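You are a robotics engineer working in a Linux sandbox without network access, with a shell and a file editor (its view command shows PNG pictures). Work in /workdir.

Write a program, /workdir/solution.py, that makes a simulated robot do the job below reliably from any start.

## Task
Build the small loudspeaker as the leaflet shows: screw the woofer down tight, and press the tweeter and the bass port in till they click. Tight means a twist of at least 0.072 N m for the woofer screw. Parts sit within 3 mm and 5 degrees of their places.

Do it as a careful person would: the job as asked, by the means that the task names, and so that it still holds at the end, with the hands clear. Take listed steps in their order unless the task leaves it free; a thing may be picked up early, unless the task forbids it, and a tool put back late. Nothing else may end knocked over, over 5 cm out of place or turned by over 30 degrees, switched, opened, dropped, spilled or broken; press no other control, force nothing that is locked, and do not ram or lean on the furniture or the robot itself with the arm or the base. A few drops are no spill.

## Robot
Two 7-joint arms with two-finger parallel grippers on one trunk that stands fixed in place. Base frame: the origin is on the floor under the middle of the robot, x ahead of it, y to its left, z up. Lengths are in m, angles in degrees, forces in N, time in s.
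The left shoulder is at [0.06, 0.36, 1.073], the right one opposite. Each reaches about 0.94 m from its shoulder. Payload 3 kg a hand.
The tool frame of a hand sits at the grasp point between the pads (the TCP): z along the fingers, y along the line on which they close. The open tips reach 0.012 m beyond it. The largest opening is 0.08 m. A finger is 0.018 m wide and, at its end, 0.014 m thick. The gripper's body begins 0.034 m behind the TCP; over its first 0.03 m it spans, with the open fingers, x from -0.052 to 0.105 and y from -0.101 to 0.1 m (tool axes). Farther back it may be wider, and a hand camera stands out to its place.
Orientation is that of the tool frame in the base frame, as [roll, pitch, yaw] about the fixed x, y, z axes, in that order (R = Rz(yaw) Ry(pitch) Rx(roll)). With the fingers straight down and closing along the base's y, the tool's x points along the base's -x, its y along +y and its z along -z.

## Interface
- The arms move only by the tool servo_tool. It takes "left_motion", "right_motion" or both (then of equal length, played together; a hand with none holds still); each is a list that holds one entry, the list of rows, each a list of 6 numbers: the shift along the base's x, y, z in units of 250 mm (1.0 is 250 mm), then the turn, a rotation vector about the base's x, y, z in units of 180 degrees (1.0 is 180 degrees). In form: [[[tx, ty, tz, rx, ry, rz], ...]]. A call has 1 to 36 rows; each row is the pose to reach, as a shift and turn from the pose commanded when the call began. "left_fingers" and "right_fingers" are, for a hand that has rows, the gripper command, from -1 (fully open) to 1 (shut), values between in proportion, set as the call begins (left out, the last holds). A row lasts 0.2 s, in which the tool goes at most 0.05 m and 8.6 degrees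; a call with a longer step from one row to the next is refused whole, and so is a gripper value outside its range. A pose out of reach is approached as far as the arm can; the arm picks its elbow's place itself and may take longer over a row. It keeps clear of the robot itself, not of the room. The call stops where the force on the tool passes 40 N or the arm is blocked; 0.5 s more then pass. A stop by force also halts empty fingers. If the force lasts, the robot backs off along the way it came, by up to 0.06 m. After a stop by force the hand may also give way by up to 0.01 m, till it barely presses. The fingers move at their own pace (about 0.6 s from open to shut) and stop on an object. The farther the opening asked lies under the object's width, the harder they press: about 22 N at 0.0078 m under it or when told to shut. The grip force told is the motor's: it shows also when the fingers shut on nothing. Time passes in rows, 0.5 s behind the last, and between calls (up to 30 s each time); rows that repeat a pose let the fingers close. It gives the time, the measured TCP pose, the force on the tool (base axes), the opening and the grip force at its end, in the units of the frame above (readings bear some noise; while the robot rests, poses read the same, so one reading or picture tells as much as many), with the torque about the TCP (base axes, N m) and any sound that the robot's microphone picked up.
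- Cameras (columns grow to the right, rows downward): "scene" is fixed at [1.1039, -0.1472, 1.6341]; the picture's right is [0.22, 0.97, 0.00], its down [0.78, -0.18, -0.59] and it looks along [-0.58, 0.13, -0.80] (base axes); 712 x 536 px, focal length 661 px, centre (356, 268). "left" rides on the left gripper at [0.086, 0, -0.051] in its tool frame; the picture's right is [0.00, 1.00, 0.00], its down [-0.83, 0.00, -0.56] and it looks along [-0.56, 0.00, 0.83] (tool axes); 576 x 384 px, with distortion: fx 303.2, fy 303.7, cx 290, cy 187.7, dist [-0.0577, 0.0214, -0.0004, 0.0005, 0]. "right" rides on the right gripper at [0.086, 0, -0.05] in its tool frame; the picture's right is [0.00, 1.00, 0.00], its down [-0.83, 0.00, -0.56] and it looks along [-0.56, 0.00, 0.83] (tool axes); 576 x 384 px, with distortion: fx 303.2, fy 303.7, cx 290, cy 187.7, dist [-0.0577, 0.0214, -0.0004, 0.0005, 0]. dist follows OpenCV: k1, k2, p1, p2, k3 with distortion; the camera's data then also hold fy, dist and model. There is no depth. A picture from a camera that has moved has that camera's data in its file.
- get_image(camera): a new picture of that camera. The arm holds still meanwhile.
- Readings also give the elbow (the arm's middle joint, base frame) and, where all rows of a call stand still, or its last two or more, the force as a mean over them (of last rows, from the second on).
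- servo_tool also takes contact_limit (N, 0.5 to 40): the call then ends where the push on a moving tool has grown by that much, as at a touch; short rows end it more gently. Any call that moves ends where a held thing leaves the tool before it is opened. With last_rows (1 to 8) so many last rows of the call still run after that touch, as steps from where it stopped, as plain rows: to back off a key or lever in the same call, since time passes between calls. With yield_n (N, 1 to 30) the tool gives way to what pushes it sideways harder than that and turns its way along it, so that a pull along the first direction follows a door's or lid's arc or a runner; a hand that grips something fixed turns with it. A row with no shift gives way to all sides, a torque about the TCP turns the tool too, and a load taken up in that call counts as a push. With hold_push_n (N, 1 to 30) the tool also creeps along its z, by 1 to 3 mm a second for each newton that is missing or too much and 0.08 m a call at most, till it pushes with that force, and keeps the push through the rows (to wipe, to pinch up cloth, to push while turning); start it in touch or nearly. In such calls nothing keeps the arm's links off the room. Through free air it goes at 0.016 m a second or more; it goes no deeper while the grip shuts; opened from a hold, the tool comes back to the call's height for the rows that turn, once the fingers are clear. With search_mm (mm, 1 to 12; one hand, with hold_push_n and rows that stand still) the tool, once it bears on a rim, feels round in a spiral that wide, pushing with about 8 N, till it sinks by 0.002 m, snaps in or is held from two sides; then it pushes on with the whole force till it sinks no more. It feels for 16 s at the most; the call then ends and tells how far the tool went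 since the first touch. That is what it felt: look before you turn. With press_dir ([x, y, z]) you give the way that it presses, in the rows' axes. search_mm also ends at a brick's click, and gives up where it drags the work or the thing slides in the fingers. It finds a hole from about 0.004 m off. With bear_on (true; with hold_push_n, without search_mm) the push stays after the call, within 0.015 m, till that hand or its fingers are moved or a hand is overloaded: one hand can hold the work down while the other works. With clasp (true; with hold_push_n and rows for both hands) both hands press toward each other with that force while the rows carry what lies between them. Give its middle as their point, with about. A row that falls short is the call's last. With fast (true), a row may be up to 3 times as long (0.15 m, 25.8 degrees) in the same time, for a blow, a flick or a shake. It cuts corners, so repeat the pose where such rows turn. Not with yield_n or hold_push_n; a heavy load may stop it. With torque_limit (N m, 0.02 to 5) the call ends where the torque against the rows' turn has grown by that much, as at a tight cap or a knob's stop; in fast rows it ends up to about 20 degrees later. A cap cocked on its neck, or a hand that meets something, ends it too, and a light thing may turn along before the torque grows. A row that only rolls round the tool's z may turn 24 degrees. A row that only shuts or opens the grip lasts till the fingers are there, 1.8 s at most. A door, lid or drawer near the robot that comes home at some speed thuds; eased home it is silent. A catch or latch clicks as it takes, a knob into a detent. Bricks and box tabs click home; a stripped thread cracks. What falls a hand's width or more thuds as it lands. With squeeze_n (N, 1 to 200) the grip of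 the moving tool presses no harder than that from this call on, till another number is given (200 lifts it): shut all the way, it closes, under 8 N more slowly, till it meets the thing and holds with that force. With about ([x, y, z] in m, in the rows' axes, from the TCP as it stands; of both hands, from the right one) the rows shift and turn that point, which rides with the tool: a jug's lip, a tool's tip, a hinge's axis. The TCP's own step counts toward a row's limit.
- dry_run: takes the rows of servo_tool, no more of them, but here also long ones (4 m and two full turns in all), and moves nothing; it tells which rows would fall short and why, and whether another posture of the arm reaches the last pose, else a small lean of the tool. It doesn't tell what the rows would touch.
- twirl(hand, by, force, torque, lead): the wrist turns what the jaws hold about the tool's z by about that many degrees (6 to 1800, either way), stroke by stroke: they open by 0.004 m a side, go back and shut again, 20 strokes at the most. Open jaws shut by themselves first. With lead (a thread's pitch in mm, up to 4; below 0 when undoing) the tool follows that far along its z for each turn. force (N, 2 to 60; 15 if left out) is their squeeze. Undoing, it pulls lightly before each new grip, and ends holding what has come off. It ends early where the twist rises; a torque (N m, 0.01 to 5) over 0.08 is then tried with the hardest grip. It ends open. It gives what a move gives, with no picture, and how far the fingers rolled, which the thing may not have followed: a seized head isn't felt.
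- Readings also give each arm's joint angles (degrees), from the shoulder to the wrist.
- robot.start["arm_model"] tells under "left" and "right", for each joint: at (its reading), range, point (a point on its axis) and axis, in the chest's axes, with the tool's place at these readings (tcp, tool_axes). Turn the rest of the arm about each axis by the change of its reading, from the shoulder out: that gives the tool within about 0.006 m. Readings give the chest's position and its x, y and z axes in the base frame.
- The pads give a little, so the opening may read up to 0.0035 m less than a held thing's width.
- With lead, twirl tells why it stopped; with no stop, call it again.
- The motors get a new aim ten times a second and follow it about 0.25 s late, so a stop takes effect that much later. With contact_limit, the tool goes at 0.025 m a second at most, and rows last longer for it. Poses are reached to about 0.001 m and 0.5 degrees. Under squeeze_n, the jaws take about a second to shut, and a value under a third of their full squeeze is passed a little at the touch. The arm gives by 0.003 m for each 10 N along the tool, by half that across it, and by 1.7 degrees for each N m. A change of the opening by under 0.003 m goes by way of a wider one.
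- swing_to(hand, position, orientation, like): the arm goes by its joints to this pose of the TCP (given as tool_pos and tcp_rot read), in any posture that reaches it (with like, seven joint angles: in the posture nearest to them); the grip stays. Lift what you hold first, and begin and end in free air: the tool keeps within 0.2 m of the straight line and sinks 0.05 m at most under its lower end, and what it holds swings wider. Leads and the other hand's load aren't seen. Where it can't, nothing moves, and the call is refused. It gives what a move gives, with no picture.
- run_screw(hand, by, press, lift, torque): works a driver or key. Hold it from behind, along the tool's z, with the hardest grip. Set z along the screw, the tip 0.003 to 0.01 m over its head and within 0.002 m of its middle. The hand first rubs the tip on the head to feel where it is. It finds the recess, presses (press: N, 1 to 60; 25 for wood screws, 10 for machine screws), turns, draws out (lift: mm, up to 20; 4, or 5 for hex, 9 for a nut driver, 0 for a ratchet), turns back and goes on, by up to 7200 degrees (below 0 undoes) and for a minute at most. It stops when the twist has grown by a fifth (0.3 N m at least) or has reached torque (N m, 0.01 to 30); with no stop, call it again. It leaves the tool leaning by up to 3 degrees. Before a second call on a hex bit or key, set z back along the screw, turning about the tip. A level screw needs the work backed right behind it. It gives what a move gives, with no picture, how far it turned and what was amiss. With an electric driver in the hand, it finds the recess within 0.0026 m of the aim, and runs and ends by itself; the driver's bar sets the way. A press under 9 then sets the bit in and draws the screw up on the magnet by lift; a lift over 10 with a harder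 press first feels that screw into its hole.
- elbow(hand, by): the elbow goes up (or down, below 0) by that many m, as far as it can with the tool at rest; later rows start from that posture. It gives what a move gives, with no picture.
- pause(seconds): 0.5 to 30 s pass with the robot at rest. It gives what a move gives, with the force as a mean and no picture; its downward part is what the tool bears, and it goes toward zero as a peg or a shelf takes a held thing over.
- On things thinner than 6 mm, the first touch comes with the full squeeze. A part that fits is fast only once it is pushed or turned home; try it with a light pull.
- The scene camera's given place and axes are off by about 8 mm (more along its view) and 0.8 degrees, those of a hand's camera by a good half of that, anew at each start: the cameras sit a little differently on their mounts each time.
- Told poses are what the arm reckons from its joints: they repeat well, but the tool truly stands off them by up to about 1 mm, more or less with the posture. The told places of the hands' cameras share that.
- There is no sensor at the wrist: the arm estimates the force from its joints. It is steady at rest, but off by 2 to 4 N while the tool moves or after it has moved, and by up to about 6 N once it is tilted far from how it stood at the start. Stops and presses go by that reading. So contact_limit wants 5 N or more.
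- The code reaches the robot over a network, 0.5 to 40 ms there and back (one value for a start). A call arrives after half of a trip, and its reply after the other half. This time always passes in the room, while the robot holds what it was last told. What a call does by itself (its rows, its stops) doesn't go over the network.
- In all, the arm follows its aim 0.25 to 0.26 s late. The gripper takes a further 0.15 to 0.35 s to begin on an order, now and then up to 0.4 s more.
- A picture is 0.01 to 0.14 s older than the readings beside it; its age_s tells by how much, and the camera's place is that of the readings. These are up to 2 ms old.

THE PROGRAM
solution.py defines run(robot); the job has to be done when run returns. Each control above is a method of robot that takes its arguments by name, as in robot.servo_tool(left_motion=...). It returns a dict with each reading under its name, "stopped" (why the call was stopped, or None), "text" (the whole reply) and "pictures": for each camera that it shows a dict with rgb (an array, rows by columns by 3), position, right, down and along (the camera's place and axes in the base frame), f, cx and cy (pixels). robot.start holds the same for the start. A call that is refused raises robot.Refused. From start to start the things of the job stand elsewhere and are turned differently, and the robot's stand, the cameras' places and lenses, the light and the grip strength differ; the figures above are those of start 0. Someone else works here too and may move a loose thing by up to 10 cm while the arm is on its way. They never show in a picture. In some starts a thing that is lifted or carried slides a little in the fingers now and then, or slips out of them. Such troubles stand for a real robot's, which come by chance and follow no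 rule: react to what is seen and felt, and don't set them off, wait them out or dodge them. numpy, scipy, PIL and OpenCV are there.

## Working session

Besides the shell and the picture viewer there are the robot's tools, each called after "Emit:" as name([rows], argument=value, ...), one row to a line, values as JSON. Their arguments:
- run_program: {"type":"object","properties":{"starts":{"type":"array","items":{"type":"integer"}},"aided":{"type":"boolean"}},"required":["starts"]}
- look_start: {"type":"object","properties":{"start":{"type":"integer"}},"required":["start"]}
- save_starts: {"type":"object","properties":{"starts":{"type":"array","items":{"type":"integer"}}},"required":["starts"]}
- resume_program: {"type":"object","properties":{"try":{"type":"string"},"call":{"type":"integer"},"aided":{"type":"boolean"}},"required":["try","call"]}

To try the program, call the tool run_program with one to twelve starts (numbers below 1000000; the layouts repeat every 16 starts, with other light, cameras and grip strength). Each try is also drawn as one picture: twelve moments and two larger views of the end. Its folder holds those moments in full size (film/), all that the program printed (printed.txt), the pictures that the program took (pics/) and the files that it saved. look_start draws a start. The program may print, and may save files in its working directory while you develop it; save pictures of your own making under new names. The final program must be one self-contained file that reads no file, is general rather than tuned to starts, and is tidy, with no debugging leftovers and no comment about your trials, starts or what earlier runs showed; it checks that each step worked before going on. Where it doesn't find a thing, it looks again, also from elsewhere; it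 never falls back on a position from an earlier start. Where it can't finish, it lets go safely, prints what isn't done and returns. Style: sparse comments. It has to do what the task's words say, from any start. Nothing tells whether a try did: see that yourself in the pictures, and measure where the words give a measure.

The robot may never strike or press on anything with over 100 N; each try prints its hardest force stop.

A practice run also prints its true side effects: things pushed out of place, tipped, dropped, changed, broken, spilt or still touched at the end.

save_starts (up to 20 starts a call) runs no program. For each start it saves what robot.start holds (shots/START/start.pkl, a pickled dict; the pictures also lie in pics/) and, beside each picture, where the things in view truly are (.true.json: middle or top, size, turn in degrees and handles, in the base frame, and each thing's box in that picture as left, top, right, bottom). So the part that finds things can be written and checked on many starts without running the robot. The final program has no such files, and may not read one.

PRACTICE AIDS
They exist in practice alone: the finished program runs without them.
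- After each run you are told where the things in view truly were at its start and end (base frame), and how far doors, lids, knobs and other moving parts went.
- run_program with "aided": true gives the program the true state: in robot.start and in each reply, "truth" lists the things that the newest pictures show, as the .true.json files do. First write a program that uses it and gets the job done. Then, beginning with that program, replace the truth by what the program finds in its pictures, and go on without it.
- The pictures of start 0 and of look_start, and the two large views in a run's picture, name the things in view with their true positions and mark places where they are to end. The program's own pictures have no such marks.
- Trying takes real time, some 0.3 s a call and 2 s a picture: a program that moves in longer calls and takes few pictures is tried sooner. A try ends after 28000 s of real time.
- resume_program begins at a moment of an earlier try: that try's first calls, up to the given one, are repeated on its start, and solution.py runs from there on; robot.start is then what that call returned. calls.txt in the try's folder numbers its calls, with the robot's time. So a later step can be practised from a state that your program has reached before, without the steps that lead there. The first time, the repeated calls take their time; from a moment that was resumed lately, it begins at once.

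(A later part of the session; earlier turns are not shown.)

```bash
cd /workdir && wc -l src/*.py && cat src/f_job.py
```

```text
   245 src/a_geometry.py
   182 src/b_planning.py
   122 src/d1_looks.py
   249 src/d2_fitting.py
   193 src/d3_search.py
   196 src/d4_bench.py
   212 src/e_arm.py
   832 src/f_job.py
  2231 total


# ---------------------------------------------------------------- moving and looking round

# Where a camera stands beside the cabinet, and the hand's yaw and pitch there.
LOOKOUTS = ((-0.14, 0.11, 15, 15), (0.02, 0.17, 90, 20), (0.14, 0.13, 150, 35), (0.20, 0.02, 180, 42))


class Looker:
    def __init__(self, robot):
        self.robot = robot
        self.readings = dict(robot.start)
        self.arms = [Arm(robot, side, self.readings) for side in ('right', 'left')]
        self.bench = Bench()
        self.helper = None
        self.calibrated = False
        self.tried = set()
        self.failures = 0

    def held(self):
        return [arm.held.kind for arm in self.arms if arm.held]

    def other(self, arm):
        return self.arms[arm is self.arms[0]]

    def obstacles(self, arm):
        """What an arm must keep clear of: the things, and the other hand with its load unless it is parked."""
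        other = self.other(arm)
        hand = [] if other.parked else [Thing('hand', *other.frame)] + ([other.load] if other.held else [])
        return self.bench.obstacles() + hand

    def travel(self, arm, goal, opening=None):
        if not self.helper:
            self.park(self.other(arm))
        self.go(arm, goal, opening)

    def reach(self, arm, goal, opening=None):
        """Travels to a pose if there is a way; tells whether there was."""
        with suppress(NoWay):
            self.travel(arm, goal, opening)
            return True
        return False

    def go(self, arm, goal, opening=None):
        try:
            self.follow_route(arm, goal, opening)
        except NoWay:
            arm.retreat(self.bench.all('wall'))
            self.follow_route(arm, goal, opening)

    def follow_route(self, arm, goal, opening):
        balls = arm.balls() if opening is None else np.vstack([arm.balls(), hand_balls(opening)])
        corners = route(arm, arm.unwound(goal), balls, self.obstacles(arm) + [self.bench.table])
        if corners[0][2] > arm.pose[2] + MM:
            arm.move(corners[0], step=0.02)
        arm.move(*corners[1:], step=0.025 if arm.held else 0.04, opening=opening)

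    def park(self, arm):
        if not arm.parked:
            self.go(arm, arm.home)
            if abs(arm.joints[2]) > np.radians(10):
                arm.swing_home()

    def view_among(self, arms, poses, costs, watch=None):
        """A view from the best of the poses that can be got to; none if there is no such pose."""
        balls = np.vstack([arm.balls() for arm in arms]) + [0, 0, 0, 0.01]
        for arm, pose in choose(arms, poses, costs, balls, self.bench.obstacles(), [self.bench.table], watch, 0 * UP, 3):
            if self.reach(arm, pose):
                return [arm.view(masked=True)]
        return []

    def view_about(self, arm, target, distance, yaw, pitch):
        changes = grid(range(-30, 31, 10), range(-10, 11, 5), (0, 0.04, 0.08))
        poses = shifted(viewing(target, distance, yaw + changes[:, 0], pitch + changes[:, 1]), UP * changes[:, 2:])
        return self.view_among([arm], poses, length(changes / [15, 10, 0.03]))

    def close_views(self, point, pitch=5):
        """Two views of a point on top of something, from close by and from different sides."""
        arms, views = [arm for arm in self.arms if not arm.held], []
        distances, yaws, pitches = grid((0.125, 0.15, 0.18, 0.22, 0.27), range(0, 360, 20), range(-25, 36, 10)).T
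        poses = viewing(point, distances, yaws, pitches)
        costs = (distances - 0.125) / 0.02 + ((pitches - pitch) / 20) ** 2
        for _ in range(2):
            views += self.view_among(arms, poses, costs, point + UP * 6 * MM)
            if views:
                arms = [arm for arm in arms if arm.mount is views[0].mount]
                costs = costs + 8 * np.maximum(0, np.cos(np.radians(yaws - arms[0].pose[3])) + 0.5)
        if views:
            self.bench.align(views)
        return views

    def survey(self):
        """Views of the whole table; after each failure they are taken from other places."""
        wider, aside = ((1, 0), (1.3, 0.04), (0.75, -0.05))[self.failures % 3]
        views = self.view_about(self.arms[0], [0.46, aside - 0.02, 1.22], 0, 0, 20)
        if not views:
            raise NoWay('no way to look at the table')
        if not self.bench.things:
            self.bench.things.append(self.bench.find_cabinet(views))
        middle = self.bench.one('cabinet').p * [1, 1, 0]
        for arm in self.arms:
            for x, y, yaw, pitch in LOOKOUTS:
                eye = middle + [x * min(wider, 1.1), y * arm.sign * wider, 1.14]
                views += self.view_about(arm, eye, 0, -arm.sign * yaw, pitch)
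        return views

    def calibrate(self, views):
        """Finds how each camera sits on its hand; adds the views taken for that."""
        own = {arm: [view for view in views if view.mount is arm.mount] for arm in self.arms}
        for arm in self.arms:
            fit_mount(arm.mount, self.bench.one('cabinet'), own[arm], [], 12)
        self.bench.map_large(views, self.held())
        cabinet = self.bench.one('cabinet')
        for arm in self.arms[::-1]:
            for yaw, pitch in ((170, 25), (90, -5), (0, 25), (-40, 0)):
                own[arm] += self.view_about(arm, cabinet.world([0, 0, 0.1]), 0.17, -arm.sign * yaw, pitch)
            for reach in (6, 2):
                fit_mount(arm.mount, cabinet, own[arm], self.bench.others(cabinet), reach)
        self.calibrated = True
        return sum(own.values(), [])

    def look_round(self):
        bench, views = self.bench, self.survey()
        if not self.calibrated:
            views = self.calibrate(views)
        before = bench.things
        bench.map_large(views, self.held())
        bench.map_parts(views, before, self.held(), SURE + 0.15 * max(0, self.failures - 1))
        self.clear_doubts()

    def clear_doubts(self):
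        """Looks closely at seats that may be filled and at what may be a part; weak fits count for want of better."""
        bench, fits = self.bench, []

        def adopt(least, least_for_screws):
            for share, thing in ranked(fits):
                if share > (least_for_screws if thing.kind == 'screw' else least) \
                        and bench.lacking(thing.kind, self.held()) and thing not in bench.things:
                    bench.things.append(thing)

        for seat in SEATS:
            if seat in self.tried - bench.filled and bench.lacking(seat.kind, self.held()):
                views = self.close_views(bench.one('cabinet').world(seat.at(seat.mouth - seat.foot[2])))
                bench.check_seat(seat, views)
                if views and seat not in bench.filled:
                    fits += bench.search_near(bench.rider(seat), views)
        while bench.doubts:
            adopt(FAIR, FAIR)
            share, doubt = bench.doubts[0]
            if bench.lacking(doubt.kind, self.held()):
                views = self.close_views(np.r_[centre(doubt)[:2], doubt.bounds()[1][2]])
                fits += bench.search_near(doubt, views) if views else []
                if stands(doubt) and (not views or doubt.kind != 'screw'):
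                    fits.append((min(share - 0.05, FAIR), doubt))
            bench.doubts.pop(0)
        adopt(LIKELY, FAINT)


# ---------------------------------------------------------------- handling

def yaw_to(thing, goal):
    return (goal.yaw - thing.yaw + 90) % 180 - 90


def displacement(thing, home):
    """How far a thing is out of place, as a share of what is allowed."""
    return max(length(thing.p - home.p) / 0.05, abs(yaw_to(thing, home)) / 30)


def partway(base, goal, share):
    return Thing(base.kind, base.p + (goal.p - base.p) * share, turn(yaw_to(base, goal) * share) @ base.R)


def sweep(base, goal):
    return np.vstack([partway(base, goal, share).outline() for share in np.linspace(0.2, 1, 6)])


def tipped(pose, pivot, toward, angle):
    Q = Rotation.from_rotvec(np.cross(UP, toward) / max(length(toward), MM) * np.radians(angle)).as_matrix()
    angles = Rotation.from_matrix(Q @ axes(pose) @ DOWN).as_euler('ZYX', degrees=True)
    return np.r_[pivot + Q @ (pose[:3] - pivot), pose[3], angles[1:]]


def towing(stand, goal, start, end):
    """Poses of a hand on the driver that take its stand to a goal.

    The stand turns freely on the shaft: rocking it between two corners turns it, and a leading tip keeps it straight."""
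    angle, poses = yaw_to(stand, goal), []
    for done in np.arange(5, abs(angle), 10) * np.sign(angle):
        corner = turn(done) @ stand.R @ SOLIDS['stand'][0].half * [1, 1, 0]
        stride = np.cross(corner, UP) * np.radians(3) * np.sign(angle)
        poses += [tipped(shifted(start, stride * way), stand.p + corner * side, corner * side, 4)
                  for side, way in ((1, -1), (1, 1), (-1, 1), (-1, -1))]
    poses += [tipped(pose, pose[:3] - UP * 0.16, start[:3] - end[:3], 1.2) for pose in (start, end)]
    return poses + [end]


class Handler(Looker):
    def __init__(self, robot):
        super().__init__(robot)
        self.homes = {}

    def ways_to_take(self, thing, things=None, count=1, grip=None):
        grip = grip or grip_for(thing)
        things = self.bench.obstacles(thing) if things is None else [other for other in things if other is not thing]
        poses, costs = grasps(thing, grip)
        costs = costs + min(self.failures, 2) * (1 + np.cos(np.radians(poses[:, 3] + 137 * self.failures)))
        grounds = [other for other in things if other.kind in ('cabinet', 'woofer') and thing.p[2] > TABLE + 0.08]
        return choose(self.arms, poses, costs, hand_balls(grip.opening * MM), [t for t in things if t not in grounds],
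                      grounds + [self.bench.table], thing.world(np.array(grip.point) * MM) + UP * 0.01 * (not thing.upright),
                      count=count)

    def ways_to_drag(self, base, goal):
        train, ways = self.bench.train(base), []
        handle, goal, things = train[-1], self.bench.slid(base, goal)[-1], self.bench.obstacles(*train)
        hand = hand_balls(grip_for(handle).opening * MM)
        for arm, pose in self.ways_to_take(handle, count=20):
            end = arm.unwound(placings(handle.within(pose[:3], axes(pose)), pose, goal.p, [goal.yaw])[0])
            way = between(pose, end)
            if abs(end[3] - pose[3]) < 90 and np.isfinite(arm.strain(way, things)).all() \
                    and clearance(posed(hand, way), things).min() > 2 * SAFE:
                ways.append((arm, pose))
                if len(ways) > 2:
                    break
        return ways

    def approach(self, kind, ways, opening):
        for arm, pose in ways:
            if self.reach(arm, shifted(pose, HOVER), opening):
                return arm, pose
        raise NoWay('no way to get at the %s' % kind)

    def grasp(self, thing, grip, find_ways):
        point = np.array(grip.point) * MM
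        lying_screw = thing.kind == 'screw' and 15 < thing.tilt < 130
        for _ in range(3):
            arm, pose = self.approach(thing.kind, find_ways(), grip.opening * MM)
            before = thing.world(point)
            if not lying_screw:
                self.bench.locate([arm.view()], thing)
            shift = thing.world(point) - before
            if length(shift) < 3.5 * MM:
                break
        else:
            raise Trouble('the %s does not keep still' % thing.kind)
        goal = pose[:3] + shift
        if arm.feel(goal + UP * 6 * MM - arm.pose[:3], 4 * MM, 9):
            arm.feel(goal - arm.pose[:3], 4 * MM, 9)
        if arm.pose[2] - goal[2] > 1.8 * MM:
            raise Trouble('something is in the way at the %s' % thing.kind)
        if lying_screw:
            arm.feel(-UP * 5 * MM, limit=5)
        arm.fingers(0)
        if not max(grip.width - 4.5, 1) < arm.opening / MM < (grip.width or grip.opening) + 2:
            self.bench.misses.append(centre(thing))
            arm.rise(MM)
            arm.fingers(grip.opening * MM)
            raise Trouble('the fingers missed the %s' % thing.kind)
        arm.held = thing.within(*arm.frame)
        arm.held.p[1] -= arm.held.world(point)[1]
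        arm.pinch = arm.held.world(point)
        return arm

    def take(self, thing, grip=None):
        grip = grip or grip_for(thing)
        arm = self.grasp(thing, grip, lambda: self.ways_to_take(thing, count=6, grip=grip))
        self.bench.things.remove(thing)
        if thing.kind != 'screw' and grip.width:
            arm.see_gripped(arm.view(), self.bench.others())
        return arm

    def release(self, arm):
        thing, width, clings = arm.load, arm.opening, arm.clings
        arm.held, arm.clings = None, False
        if clings:
            # With the fingers ajar, a push down strips a screw's head off the pad.
            arm.fingers(width + 4 * MM)
            arm.feel(-UP * 6 * MM, limit=20)
        arm.fingers(min(0.08, width + 0.011))
        arm.rise(0.03, 0.01)
        return thing

    def choose_release(self, arm, poses, costs):
        """The best of some poses in which the fingers have room to open, if any."""
        balls = hand_balls(min(0.08, arm.opening + 0.011)) - [0, 0, 0, 2.5 * MM]
        table = replace(self.bench.table, p=self.bench.table.p - UP * 2.5 * MM)
        things = self.obstacles(arm) if self.helper else self.bench.obstacles()
        return [pose for _, pose in choose([arm], poses, costs, balls, things, [table])]

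    def way_to_place(self, arm, base, spots, yaws, lifts=(0,)):
        """Which spot of a base suits the held thing, at which of the yaws, and how far above it the hand must let go."""
        for lift, (number, spot) in itertools.product(lifts, enumerate(spots)):
            poses = placings(arm.held, arm.pose, base.world(spot) + UP * lift, np.add(yaws, base.yaw))
            # A screw shows best with the dark woofer behind it, the port worst.
            inward = axes(poses)[:, :, 0] @ base.R[:, :2] @ spot[:2] * {'screw': -33, 'port': 6}.get(arm.held.kind, 0)
            for pose in self.choose_release(arm, poses, 1.5 + inward):
                return number, arm.held.carried(pose[:3], axes(pose)).yaw - base.yaw, lift
        raise NoWay('no way to place the %s' % arm.held.kind)

    def aim(self, arm, base, spot, yaw):
        """Holds a thing upright over a spot of a base, looking at both from close by."""
        # From lower down, the port's black foot would not show against its hole.
        gap = 0.04 if arm.held.kind == 'port' else 0.014
        for looks in range(4):
            pose = arm.unwound(placings(arm.held, arm.pose, base.world(spot) + UP * gap, [base.yaw + yaw])[0])
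            off = max(length(pose[:3] - arm.pose[:3]) / (4 * MM), length(turn_between(arm.frame[1], axes(pose))) / 4)
< truncated lines 317-539 >
...t and self.ways_to_take(thing, grip=SKEW_GRIP):
                return self.take(thing, SKEW_GRIP)
        raise NoWay('no room to take the %s' % kind)

    def spots_for(self, arm):
        things = self.bench.obstacles()
        spots = self.roomy_spots(Thing(arm.held.kind, np.r_[arm.load.p[:2], TABLE]), things)
        return [spot for spot in spots if self.ways_to_take(spot, things)]

    def empty_hands(self):
        for arm in self.arms:
            if arm.held and arm.held.kind == 'driver':
                self.stow_driver()
            elif arm.held:
                self.set_down(arm, self.spots_for(arm))

    def comb(self, arm):
        """Turns a screw that lies across the fingers along them, by drawing its shaft over the cabinet's edge."""
        cabinet, way = self.bench.one('cabinet'), np.sign(arm.lean)
        side, along, slant, height = grid((0, 180), (-85, -48, 0, 48, 85), (20, 28, 36), range(8, 14)).T
        pitch = arm.lean - way * slant
        poses = np.c_[np.zeros((len(side), 3)), cabinet.yaw + side + 90 * (1 + way), pitch, 0 * side]
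        outward = np.outer(np.cos(np.radians(side)), cabinet.R[:, 0])
        beyond = height * np.tan(np.radians(np.minimum(way * pitch, 30))) - 2
        poses[:, :3] = cabinet.world(np.c_[0 * side, along, 100 + height] * MM) + outward * (55 - beyond[:, None]) * MM
        poses[:, :3] -= axes(poses) @ arm.pinch
        things = [thing for thing in self.bench.obstacles() if thing is not cabinet]
        costs = slant / 20 + height / 2 + np.abs(along) / 60
        for _, end in choose([arm], poses, costs, hand_balls(arm.opening), things, [cabinet], count=4):
            start = shifted(end, turn(end[3])[:, 0] * way * -0.026)
            if self.reach(arm, start):
                before = cabinet.p
                with suppress(Trouble):
                    self.bench.locate([arm.view()], cabinet, arm.load)
                arm.servo([start] * 4, squeeze_n=4)
                arm.servo(between(start, shifted(end, cabinet.p - before), 1.2 * MM), contact_limit=20)
                arm.fingers(0)
                arm.rise(0.02)
                arm.held = pitched(arm.held, arm.lean - end[4] + np.clip(end[4], -30, 30), (arm.pinch, np.eye(3)))
                return arm.see_held(arm.view(), self.bench.others())

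    def gauge_beside(self, arm, seat, yaw):
        cabinet = self.bench.one('cabinet')
        for outward in ((1.42, 1, 0), (1, 1.42, 0)):
            spot = seat.at() * outward + UP * 0.1
            if self.choose_release(arm, placings(arm.held, arm.pose, cabinet.world(spot), [cabinet.yaw + yaw]), np.zeros(1)):
                self.aim(arm, cabinet, spot, yaw)
                if arm.gauge(cabinet.world(spot)):
                    return
                self.empty_hands()
                raise Trouble('the screw sat askew in the fingers')

    def fit(self, seats):
        """Sets a part into one of the seats."""
        bench, kind = self.bench, seats[0].kind
        arm, cabinet = self.fetch(kind), bench.one('cabinet')
        if kind == 'screw' and 46 < abs(arm.lean) < 100:
            self.comb(arm)
        elif kind != 'screw' and abs(arm.lean) > 36 and self.failures < 5:
            # Stood upright on the table, it can be taken properly.
            with suppress(NoWay):
                return self.set_down(arm, self.spots_for(arm), (12,))
        seats = sorted(seats, key=lambda seat: length(cabinet.world(seat.at()) - arm.pose[:3]))
        yaws = range(0, 360, {'woofer': 90, 'screw': 8}.get(kind, 15))
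        lifts = np.arange(2, 8.5) if kind == 'screw' else np.arange(0, 20, 2)
        try:
            number, yaw, lift = self.way_to_place(arm, cabinet, [seat.at(seat.proud) for seat in seats], yaws, lifts * MM)
        except NoWay:
            self.empty_hands()
            raise
        seat = seats[number]
        if kind == 'screw':
            self.gauge_beside(arm, seat, yaw)
        self.tried.add(seat)
        clicks = arm.clicks
        self.insert(arm, cabinet, seat.at(seat.mouth - seat.foot[2]), yaw, seat.depth - (lift or -MM))
        held, width = arm.held, arm.opening
        self.release(arm)
        view = arm.view()
        bench.locate([view], cabinet, bench.rider(seat))
        bench.check_seat(seat, [view])
        if seat not in bench.filled:
            arm.take_back(held, width)
            raise Trouble('the %s is not in its place' % kind)
        if seat in (TWEETER, PORT) and arm.clicks > clicks:
            bench.fast.add(seat)

    def press_home(self, seat):
        cabinet = self.bench.one('cabinet')
        self.empty_hands()
        top = seat.at(SOLIDS[seat.kind][-1].surface()[:, 2].max() / MM)
        before = cabinet.world(top)
        poses = pressings(before, cabinet.yaw + np.arange(0, 360, 15), span(20, 10))
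        costs = np.abs(poses[:, 4]) / 3 + np.abs(np.cos(np.radians(poses[:, 3] - cabinet.yaw))) * 2
        arms = sorted(self.arms, key=lambda arm: length(arm.pose[:3] - before))
        ways = [way for arm in arms for way in choose([arm], poses, costs, hand_balls(0.022),
                                                      self.bench.obstacles(seat), [self.bench.table], count=3)]
        arm, pose = self.approach(seat.kind, ways, 0.022)
        self.bench.locate([arm.view()], cabinet)
        clicks = arm.clicks
        arm.feel(pose[:3] + cabinet.world(top) - before + UP * 2 * MM - arm.pose[:3], 3 * MM)
        arm.bear_down(28, clicks + 1)
        arm.rise(0.03)
        if arm.clicks == clicks:
            self.bench.filled.discard(seat)
            raise Trouble('the %s did not click' % seat.kind)
        self.bench.fast.add(seat)

    def steady(self, helper):
        """Sets the free hand on the cabinet's end, leaning away from the driver; gives the force reading in free air."""
        cabinet = self.bench.one('cabinet')
        heads = [cabinet.world(seat.at(20)) for seat in SCREWS]
        # The driver is planned for a little nearer to this hand than it will be.
        nearer = cabinet.R[:, 1] * helper.sign * 0.02
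        things = self.obstacles(helper) + [Thing('driver', head + nearer, cabinet.R) for head in heads] + [
            Thing('hand', head + nearer + UP * 0.19, cabinet.R @ DOWN) for head in heads]
        poses = pressings(cabinet.world([0, helper.sign * 0.083, 0.1]), cabinet.yaw + np.add.outer(span(20, 10), (90, 270)).ravel(),
                          span(50, 5))
        ways = choose([helper], poses, effort(poses), hand_balls(0.046), [thing for thing in things if thing is not cabinet],
                      [cabinet, self.bench.table], count=4)
        for _, pose in ways:
            with suppress(NoWay):
                self.go(helper, shifted(pose, UP * 0.015), 0.046)
                self.helper, free = helper, helper.read('wrist_force')[2]
                if helper.feel(-UP * 0.025, 3 * MM):
                    raise Trouble('the cabinet is not where it was seen')
                return free
        return -np.inf

    def run_down(self, arm, head, hold):
        """Leans the driver on a screw, which starts it, and follows till it stalls; tells whether it did."""
        arm.sink(head + UP * 2 * MM)
        arm.feel(-UP * 10 * MM, limit=6)
        top, stops, loaded = arm.pose[2], [], False
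        for _ in range(12):
            self.other(arm).bear_down(hold)
            feed = np.outer(np.arange(1, 31), -UP) * (0.09 if loaded else 0.11) * MM
            loaded = not arm.servo([shifted(arm.pose, by) for by in feed], contact_limit=10 if loaded else 16)
            sunk = head[2] - arm.load.p[2]
            if sunk > 0.013:
                break
            if not loaded:
                deep = top - arm.pose[2] > 3.2 * MM or sunk > 5.7 * MM
                stops.append((sunk, deep))
                if deep and len(stops) > 1 and stops[-2][1] and sunk - stops[-2][0] < 0.7 * MM:
                    return True
                if len(stops) > 3 and sunk - stops[-4][0] < 0.7 * MM:
                    break
        return False

    def drive(self, arm, seat, hold):
        cabinet, head = self.bench.one('cabinet'), seat.at(seat.proud + 20)
        yaw = self.way_to_place(arm, cabinet, [head], range(0, 360, 15))[1]
        for _ in range(2):
            self.aim(arm, cabinet, head, yaw)
            stalled = self.run_down(arm, cabinet.world(head), hold)
            arm.rise(0.028)
            if stalled:
                self.bench.fast.add(seat)
                self.checked = False
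                return
        self.bench.filled.discard(seat)
        raise Trouble('the driver did not take the screw')

    def drive_screws(self, seats):
        """The free hand holds the cabinet down meanwhile, since the driver would spin it round on a tight screw."""
        arm = self.fetch('driver')
        if arm.held.R[2, 2] > -0.96:
            return self.stow_driver()
        try:
            hold = self.steady(self.other(arm)) + 14
            self.other(arm).bear_down(hold)
            for seat in seats:
                self.drive(arm, seat, hold)
        finally:
            if self.helper:
                self.helper = None
                self.other(arm).rise(0.022, 4 * MM)

    def stow_driver(self):
        arm, stand = self.fetch('driver'), self.bench.one('stand')
        home = self.homes.get('driver', stand).yaw - stand.yaw
        for turns in ((0,), (-20, -10, 10, 20), range(0, 360, 15)):
            with suppress(NoWay):
                yaw = self.way_to_place(arm, stand, [HOLSTER], np.add(turns, home))[1]
                break
        else:
            raise NoWay('no way to put the driver back')
        self.insert(arm, stand, UP * 0.07, yaw, 0.07 - HOLSTER[2])
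        driver = Thing('driver', stand.world(HOLSTER), turn(self.release(arm).yaw))
        self.bench.things.append(driver)
        self.bench.locate([arm.view()], driver)

    def check_screws(self):
        """Looks at the heads from the side; one that stands proud is to be driven again."""
        bench = self.bench
        views = self.close_views(bench.one('cabinet').world([0, 0, 0.112]), pitch=-15)
        proud = set()
        for seat in SCREWS:
            share, screw = bench.in_seat(seat, views)
            if share > LIKELY and screw.p[2] - bench.rider(seat).p[2] > 1.2 * MM:
                proud.add(seat)
        self.checks += 1
        if self.checks < 3:
            bench.fast -= proud
        elif proud:
            self.notes.append('a screw still looks proud of the woofer')
        self.checked = True

    def astray(self, kind):
        return any(displacement(thing, self.homes.get(kind, thing)) > 0.6 for thing in self.bench.all(kind))

    def slide_home(self, base):
        """Drags a heavy thing back as far as its way is free; tells what is in the way if that is too little."""
        home, things = self.homes[base.kind], self.bench.obstacles(*self.bench.train(base))
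        gaps = [min(2 * MM, clearance(base.outline(), [thing]) - MM) for thing in things]
        in_way = []
        for goal in (partway(base, home, share) for share in (1, 0.85, 0.7, 0.55)):
            if displacement(goal, home) < 0.55:
                swept = sweep(base, goal)
                in_way = [thing for thing, gap in zip(things, gaps) if clearance(swept, [thing]) < gap]
                if not in_way:
                    self.drag(base, goal)
                    break
        return in_way

    def put_back(self, kind):
        base, home = self.bench.one(kind), self.homes[kind]
        if self.failures > 2:
            if displacement(base, self.homes.pop(kind)) > 0.9:
                self.notes.append('the %s is not back in its place' % kind)
            return
        self.empty_hands()
        for thing in self.slide_home(base)[:1]:
            if thing.kind in ('port', 'tweeter'):
                spot = self.handy_spot(thing, self.bench.obstacles(thing), sweep(base, home))
                if spot:
                    return self.set_down(self.take(thing), [spot])
            elif thing.kind in HEAVY and displacement(thing, self.homes.get(thing.kind, thing)) > 0.1:
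                if not self.slide_home(thing):
                    return
            raise NoWay('no way to put the %s back' % kind)

    def steps(self):
        """What is left to do, in order: (words, action) pairs."""
        filled, fast = self.bench.filled, self.bench.fast
        empty = [seat for seat in SCREWS if seat not in filled]
        loose = [seat for seat in SCREWS if seat not in fast]
        stowed = any(driver.upright for driver in self.bench.all('driver'))
        steps = [
            (WOOFER not in filled, 'set the woofer in', lambda: self.fit([WOOFER])),
            (empty, 'put the screws in', lambda: self.fit(empty)),
            (not fast and self.astray('cabinet'), 'put the cabinet back', lambda: self.put_back('cabinet')),
            (not fast and self.astray('stand'), 'put the stand back', lambda: self.put_back('stand')),
            (loose, 'drive the screws', lambda: self.drive_screws(loose)),
            (not stowed, 'put the driver back', self.stow_driver),
            (not self.checked, 'check the screws', self.check_screws),
            (TWEETER not in filled, 'set the tweeter in', lambda: self.fit([TWEETER])),
            (TWEETER not in fast, 'press the tweeter home', lambda: self.press_home(TWEETER)),
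            (PORT not in filled, 'set the bass port in', lambda: self.fit([PORT])),
            (PORT not in fast, 'press the bass port home', lambda: self.press_home(PORT)),
            (fast and self.astray('stand'), 'put the stand back', lambda: self.put_back('stand')),
        ]
        return [(words, action) for due, words, action in steps if due]

    def attempt(self, action, *arguments):
        try:
            action(*arguments)
            return True
        except Exception as trouble:
            print('Setback: %s.' % trouble)
            return False

    def advance(self):
        if not self.mapped:
            self.look_round()
            self.mapped = True
        if self.failures > 2:
            self.empty_hands()
        for _, action in self.steps()[:1]:
            action()

    def let_go(self, arm):
        if arm.held:
            arm.feel(UP * (TABLE - arm.load.bounds()[0][2]), 0.01)
            self.release(arm)

    def build(self):
        for _ in range(60):
            if not self.steps() or self.failures > 8:
                break
            self.mapped = self.attempt(self.advance)
            self.failures = 0 if self.mapped else self.failures + 1
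        self.attempt(self.empty_hands)
        for arm in self.arms:
            self.attempt(self.let_go, arm)
        for arm in sorted(self.arms, key=lambda arm: arm.pose[2]):
            self.attempt(self.park, arm)
        undone = [words for words, _ in self.steps()] + self.notes
        print('Not done: %s.' % '; '.join(undone) if undone else 'The loudspeaker is built.')


def run(robot):
    Job(robot).build()
```

```bash
cd /workdir && cat src/b_planning.py && cat dev/sd1.py
```

```text
# ---------------------------------------------------------------- planning

@dataclass
class Grip:
    """Where the fingers take a kind of thing (mm) and how far the hand may lean (degrees)."""
    point: tuple
    width: float
    opening: float
    depths: tuple
    pitch: float
    across: tuple = ()
    along: tuple = (0,)
    skew: float = 0


GRIPS = {
    'woofer': Grip((0, 0, 42), 58, 76, (8.5,), 0),
    'tweeter': Grip((0, 0, 20), 42, 58, (6,), 30),
    'port': Grip((0, 0, 62), 36, 50, (3,), 30),
    'screw': Grip((0, 0, 18), 8.5, 19, (5.5, 8), 50, (), (0, -3.5, 3.5)),
    'driver': Grip((0, 0, 194), 42, 64, (0,), 0, (0, 90)),
    'cabinet': Grip((0, 89.7, 94), 20.5, 30, (3,), 20, (0,)),
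}
SIDE_GRIPS = {
    'woofer': Grip((0, 0, 35.5), 74, 80, (2, 5), 50, (0,)),
    'tweeter': Grip((0, 0, 20), 42, 58, (4, 7), 50, (0,), (0, -3, 3)),
    'port': Grip((0, 0, 62), 36, 50, (3, 6), 50, (0,), (0, -3, 3)),
    'screw': Grip((0, 0, 18), 8.5, 19, (10, 11, 12), 15, (0,), (0, -3, 3)),
    'driver': Grip((0, 0, 175), 42, 64, (0,), 45, (0,)),
}
TAIL_GRIPS = {
    'woofer': Grip((0, 0, 4), 44, 62, (3, 6), 50),
    'tweeter': Grip((0, 0, 5), 29.6, 46, (6,), 50),
    'port': Grip((0, 0, 8), 25.2, 42, (3,), 50),
    'screw': Grip((0, 0, 4), 4.8, 16, (6,), 50),
}
# For only shifting a fallen part, at whatever angle; its width is then not known.
LOOSE_GRIPS = {
    'woofer': Grip((0, 0, 30), 0, 80, (4, 12), 50, (), (0, -10, 10)),
    'tweeter': Grip((0, 0, 16), 0, 64, (2, 6), 50),
    'port': Grip((0, 0, 31), 0, 80, (2, 8), 50, (), (0, -14, 14)),
    'screw': Grip((0, 0, 12), 0, 32, (9, 10.5), 40, (), (0, -3, 3, -6, 6)),
}
# A last resort, since a screw that is gripped askew shifts in the fingers.
SKEW_GRIP = replace(GRIPS['screw'], skew=24)
SAFE = 4 * MM
HOVER = np.array([0, 0, 0.03])
EYE = np.array([0.086, 0.0, -0.05])


def grip_for(thing):
    grips = GRIPS if thing.upright else SIDE_GRIPS if thing.tilt < 130 else TAIL_GRIPS
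    if thing.kind not in grips:
        raise NoWay('the %s has fallen over' % thing.kind)
    return grips[thing.kind]


def effort(poses):
    return (poses[:, 4] / 40) ** 2 + (poses[:, 5] / 16) ** 2


def heading(thing):
    return thing.yaw if thing.upright else np.degrees(np.arctan2(thing.R[1, 2], thing.R[0, 2]))


def grasps(thing, grip):
    """Poses from which the fingers can close on a thing, and what speaks against each."""
    pitches = [p for p in range(-40, 51, 5) if abs(p) <= grip.pitch]
    rolls = [r for r in range(-24, 25, 8) if abs(r) <= grip.skew]
    yaws = [a + b for a in grip.across for b in (0, 180)] or range(0, 360, 10)
    along, depth, yaw, pitch, roll = grid(grip.along, grip.depths, yaws, pitches, rolls).T
    poses = np.c_[np.tile(thing.world(np.array(grip.point) * MM), (len(yaw), 1)), yaw + heading(thing), pitch, roll]
    R = axes(poses)
    poses = shifted(poses, -(R[:, :, 0] * along[:, None] + R[:, :, 2] * depth[:, None]) * MM)
    costs = effort(poses) + 0.2 * (depth - grip.depths[0]) + np.abs(along) / max(*grip.along, 1)
    if thing.upright:
        panel_hidden = thing.kind == 'driver' and np.abs(np.sin(np.radians(yaw)))
        # A head that lies level with the groove across the pads may stick in it.
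        grooved = (thing.kind == 'screw') & (np.abs(pitch) < 12) & (depth < 7)
        return poses, costs + 1.5 * panel_hidden + 8 * grooved + np.maximum(0, -pitch) / 25
    gap = clearance(posed(hand_balls((grip.width or grip.opening) * MM), poses), [thing])
    if not grip.width:
        head_off = np.abs(((thing.world(UP * 0.018) - poses[:, :3]) * R[:, :, 0]).sum(1)) * (thing.kind == 'screw')
        fits = (gap > 2.5 * MM) & (head_off < 6.5 * MM)
        costs += 2 * np.abs(np.sin(np.radians(2 * yaw))) + np.abs(np.sin(np.radians(yaw)))
    else:
        lean = np.degrees(np.arccos(np.clip(-R[:, :, 2] @ thing.R[:, 2], -1, 1)))
        # A screw can be turned in the fingers later, most easily if it points away from the camera.
        most = 180 if thing.tilt > 130 else np.where(yaw > 90, 83, 67) if thing.kind == 'screw' else 62
        fits = (gap > -MM) & (lean < most)
        costs += np.abs(pitch) / 6 if thing.kind == 'screw' else lean / 6 + 3 * (yaw < 90)
    return poses[fits], costs[fits]


def choose(arms, poses, costs, balls, things, grounds, watch=None, hover=HOVER, count=1):
    """The best of the poses that an arm reaches without touching anything: (arm, pose) pairs.

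    The hand may come closer to the grounds. The camera must see the point to watch from where it hovers."""
    order = np.argsort(costs, kind='stable')
    found = []
    screens = [thing for thing in things + grounds
               if watch is not None and (thing.kind not in TAIL_GRIPS or thing.distance(watch[None]) > 3 * MM)]
    for start in range(0, len(order), 400):
        chunk = order[start:start + 400]
        if len(found) >= count and costs[chunk[0]] > found[count - 1][0]:
            break
        for sparse in (7, 1):
            placed = posed(balls[::sparse], poses[chunk])
            gap = np.minimum(clearance(placed, things, 0.012), clearance(placed, grounds) + 2.5 * MM)
            chunk, gap = chunk[gap >= SAFE], gap[gap >= SAFE]
            if not len(chunk):
                break
        if len(chunk) and watch is not None:
            eyes = posed(as_balls(EYE[None]), shifted(poses[chunk], hover))[:, 0, :3]
            seen = clearance(as_balls(np.linspace(watch, eyes, 24, axis=1)), screens) > 3 * MM
            chunk, gap = chunk[seen], gap[seen]
        for arm in arms if len(chunk) else ():
            own = arm.unwound(poses[chunk])
            strain = arm.strain(own, things + grounds)
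            total = costs[chunk] + (0.012 - gap) / (3 * MM) + strain + np.abs(own[:, 3] - arm.pose[3]) / 600
            found += [(t, arm, pose) for t, pose in zip(total, own) if np.isfinite(t)]
        found.sort(key=lambda entry: entry[0])
    return [entry[1:] for entry in found[:count]]


def between(a, b, step=0.01, degrees=4.0):
    count = int(max(length(b[:3] - a[:3]) / step, length(b[3:] - a[3:]) / degrees)) + 1
    return np.linspace(a, b, count + 1)[1:]


def route(arm, goal, balls, things):
    """Corners of the lowest free way to a pose: straight up, across, straight down."""
    start = arm.pose
    middle = (start + goal) / 2
    toward = arm.chain.points[0] - middle[:3]
    detours = [[], [shifted(middle, toward * [0.2, 0.2, 0]) * [1, 1, 1, 1, 0, 0]],
               [shifted(start, toward * [0.25, 0.25, 0])], [shifted(goal, toward * [0.25, 0.25, 0])]]
    for detour in detours:
        for height in np.arange(min(start[2], goal[2], 1.25), 1.26, 0.015):
            corners = [np.r_[c[:2], max(c[2], height), c[3:]] for c in (start, *detour, goal)]
            way = np.vstack([between(a, b) for a, b in zip(corners, corners[1:])])
            if clearance(posed(balls, way), things).min() < 0.012:
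                continue
            if np.isfinite(arm.strain(np.vstack([corners, way[::3]]), things)).all():
                return corners + [goal]
    raise NoWay('no free way for the %s arm' % arm.side)


def placings(held, pose, spot, yaws):
    """Tool poses that stand a held thing upright on a spot, turned to each of the yaws."""
    thing = held.carried(pose[:3], axes(pose))
    lean = np.cross(thing.R[:, 2], UP)
    level = Rotation.from_rotvec(lean / max(length(lean), 1e-9) * np.radians(thing.tilt)).as_matrix()
    upright = replace(thing, R=level @ thing.R)
    R = np.array([turn(yaw - upright.yaw) @ level @ axes(pose) for yaw in yaws])
    return np.c_[spot - R @ held.p, Rotation.from_matrix(R @ DOWN).as_euler('ZYX', degrees=True)]


def lowered(held, poses, spot, hand=np.zeros((0, 4))):
    """The same tool poses, shifted till a held thing is over a spot and it or the hand rests on its level."""
    poses = poses * [0, 0, 0, 1, 1, 1]
    points = posed(as_balls(held.surface()), poses)
    balls = np.hstack([points, posed(hand, poses)])
    middles = (points.min(1) + points.max(1))[:, :2] / 2
    return shifted(poses, spot - np.c_[middles, (balls[..., 2] - balls[..., 3]).min(1)])


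def pressings(spot, yaws, pitches):
    """Tool poses with the lower edge of the fingertips just above a spot."""
    poses = grid((0,), (0,), (0,), yaws, pitches, (0,))
    tips = np.c_[-7 * np.sign(poses[:, 4]), np.full((len(poses), 2), (0, 12))] * MM
    return shifted(poses, spot + UP * 3 * MM - np.einsum('nij,nj->ni', axes(poses), tips))


def viewing(target, distance, yaw, pitch):
    """Tool poses that aim the hand's camera at a point from a distance."""
    distance, yaw, pitch = np.broadcast_arrays(*np.atleast_1d(distance, yaw, pitch))
    poses = np.c_[np.broadcast_to(target, (len(yaw), 3)), yaw, pitch, 0 * yaw]
    offsets = EYE + np.outer(distance, [-0.56, 0, 0.83])
    return shifted(poses, -np.einsum('nij,nj->ni', axes(poses), offsets))
from loc1 import *
j,d=job_of('076_start200',45); helper=j.arms[0]; cab=j.bench.one('cabinet')
heads=[cab.world(s.at(20)) for s in S.SCREWS]
for sp in(.083,):
  P=S.pressings(cab.world([0,-sp,.1]),cab.yaw+np.array([90,270]),S.span(50,5)); H=S.posed(S.hand_balls(.046),P)
  D=[S.Thing('driver',h,cab.R) for h in heads]; Hd=[S.Thing('hand',h+S.UP*.19,cab.R@S.DOWN) for h in heads]
  own=helper.unwound(P); st=helper.strain(own,j.bench.obstacles()); st2=helper.strain(own,D+Hd)
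  for i,p in enumerate(P):
    if abs(p[4])>=20: print(p[3:5],'drv %.0f hand %.0f cab %.1f things %.0f'%tuple(1000*S.clearance(H[i],t,.1) for t in(D,Hd,[cab],j.bench.obstacles(cab))),'strain %.1f %.1f'%(st[i],st2[i]))
q,ok=helper.chain.solve(own,helper.joints,helper.pose); Bl=helper.chain.balls(q)
for i in(0,2,4,-1,-3):
    print(P[i,3:5],np.degrees(q[i]).round(),ok[i]); print(np.c_[(Bl[i]-[*cab.p[:2],.83,0])*1000,[1000*S.clearance(b[None],Hd,.2) for b in Bl[i]]].round().T)
```

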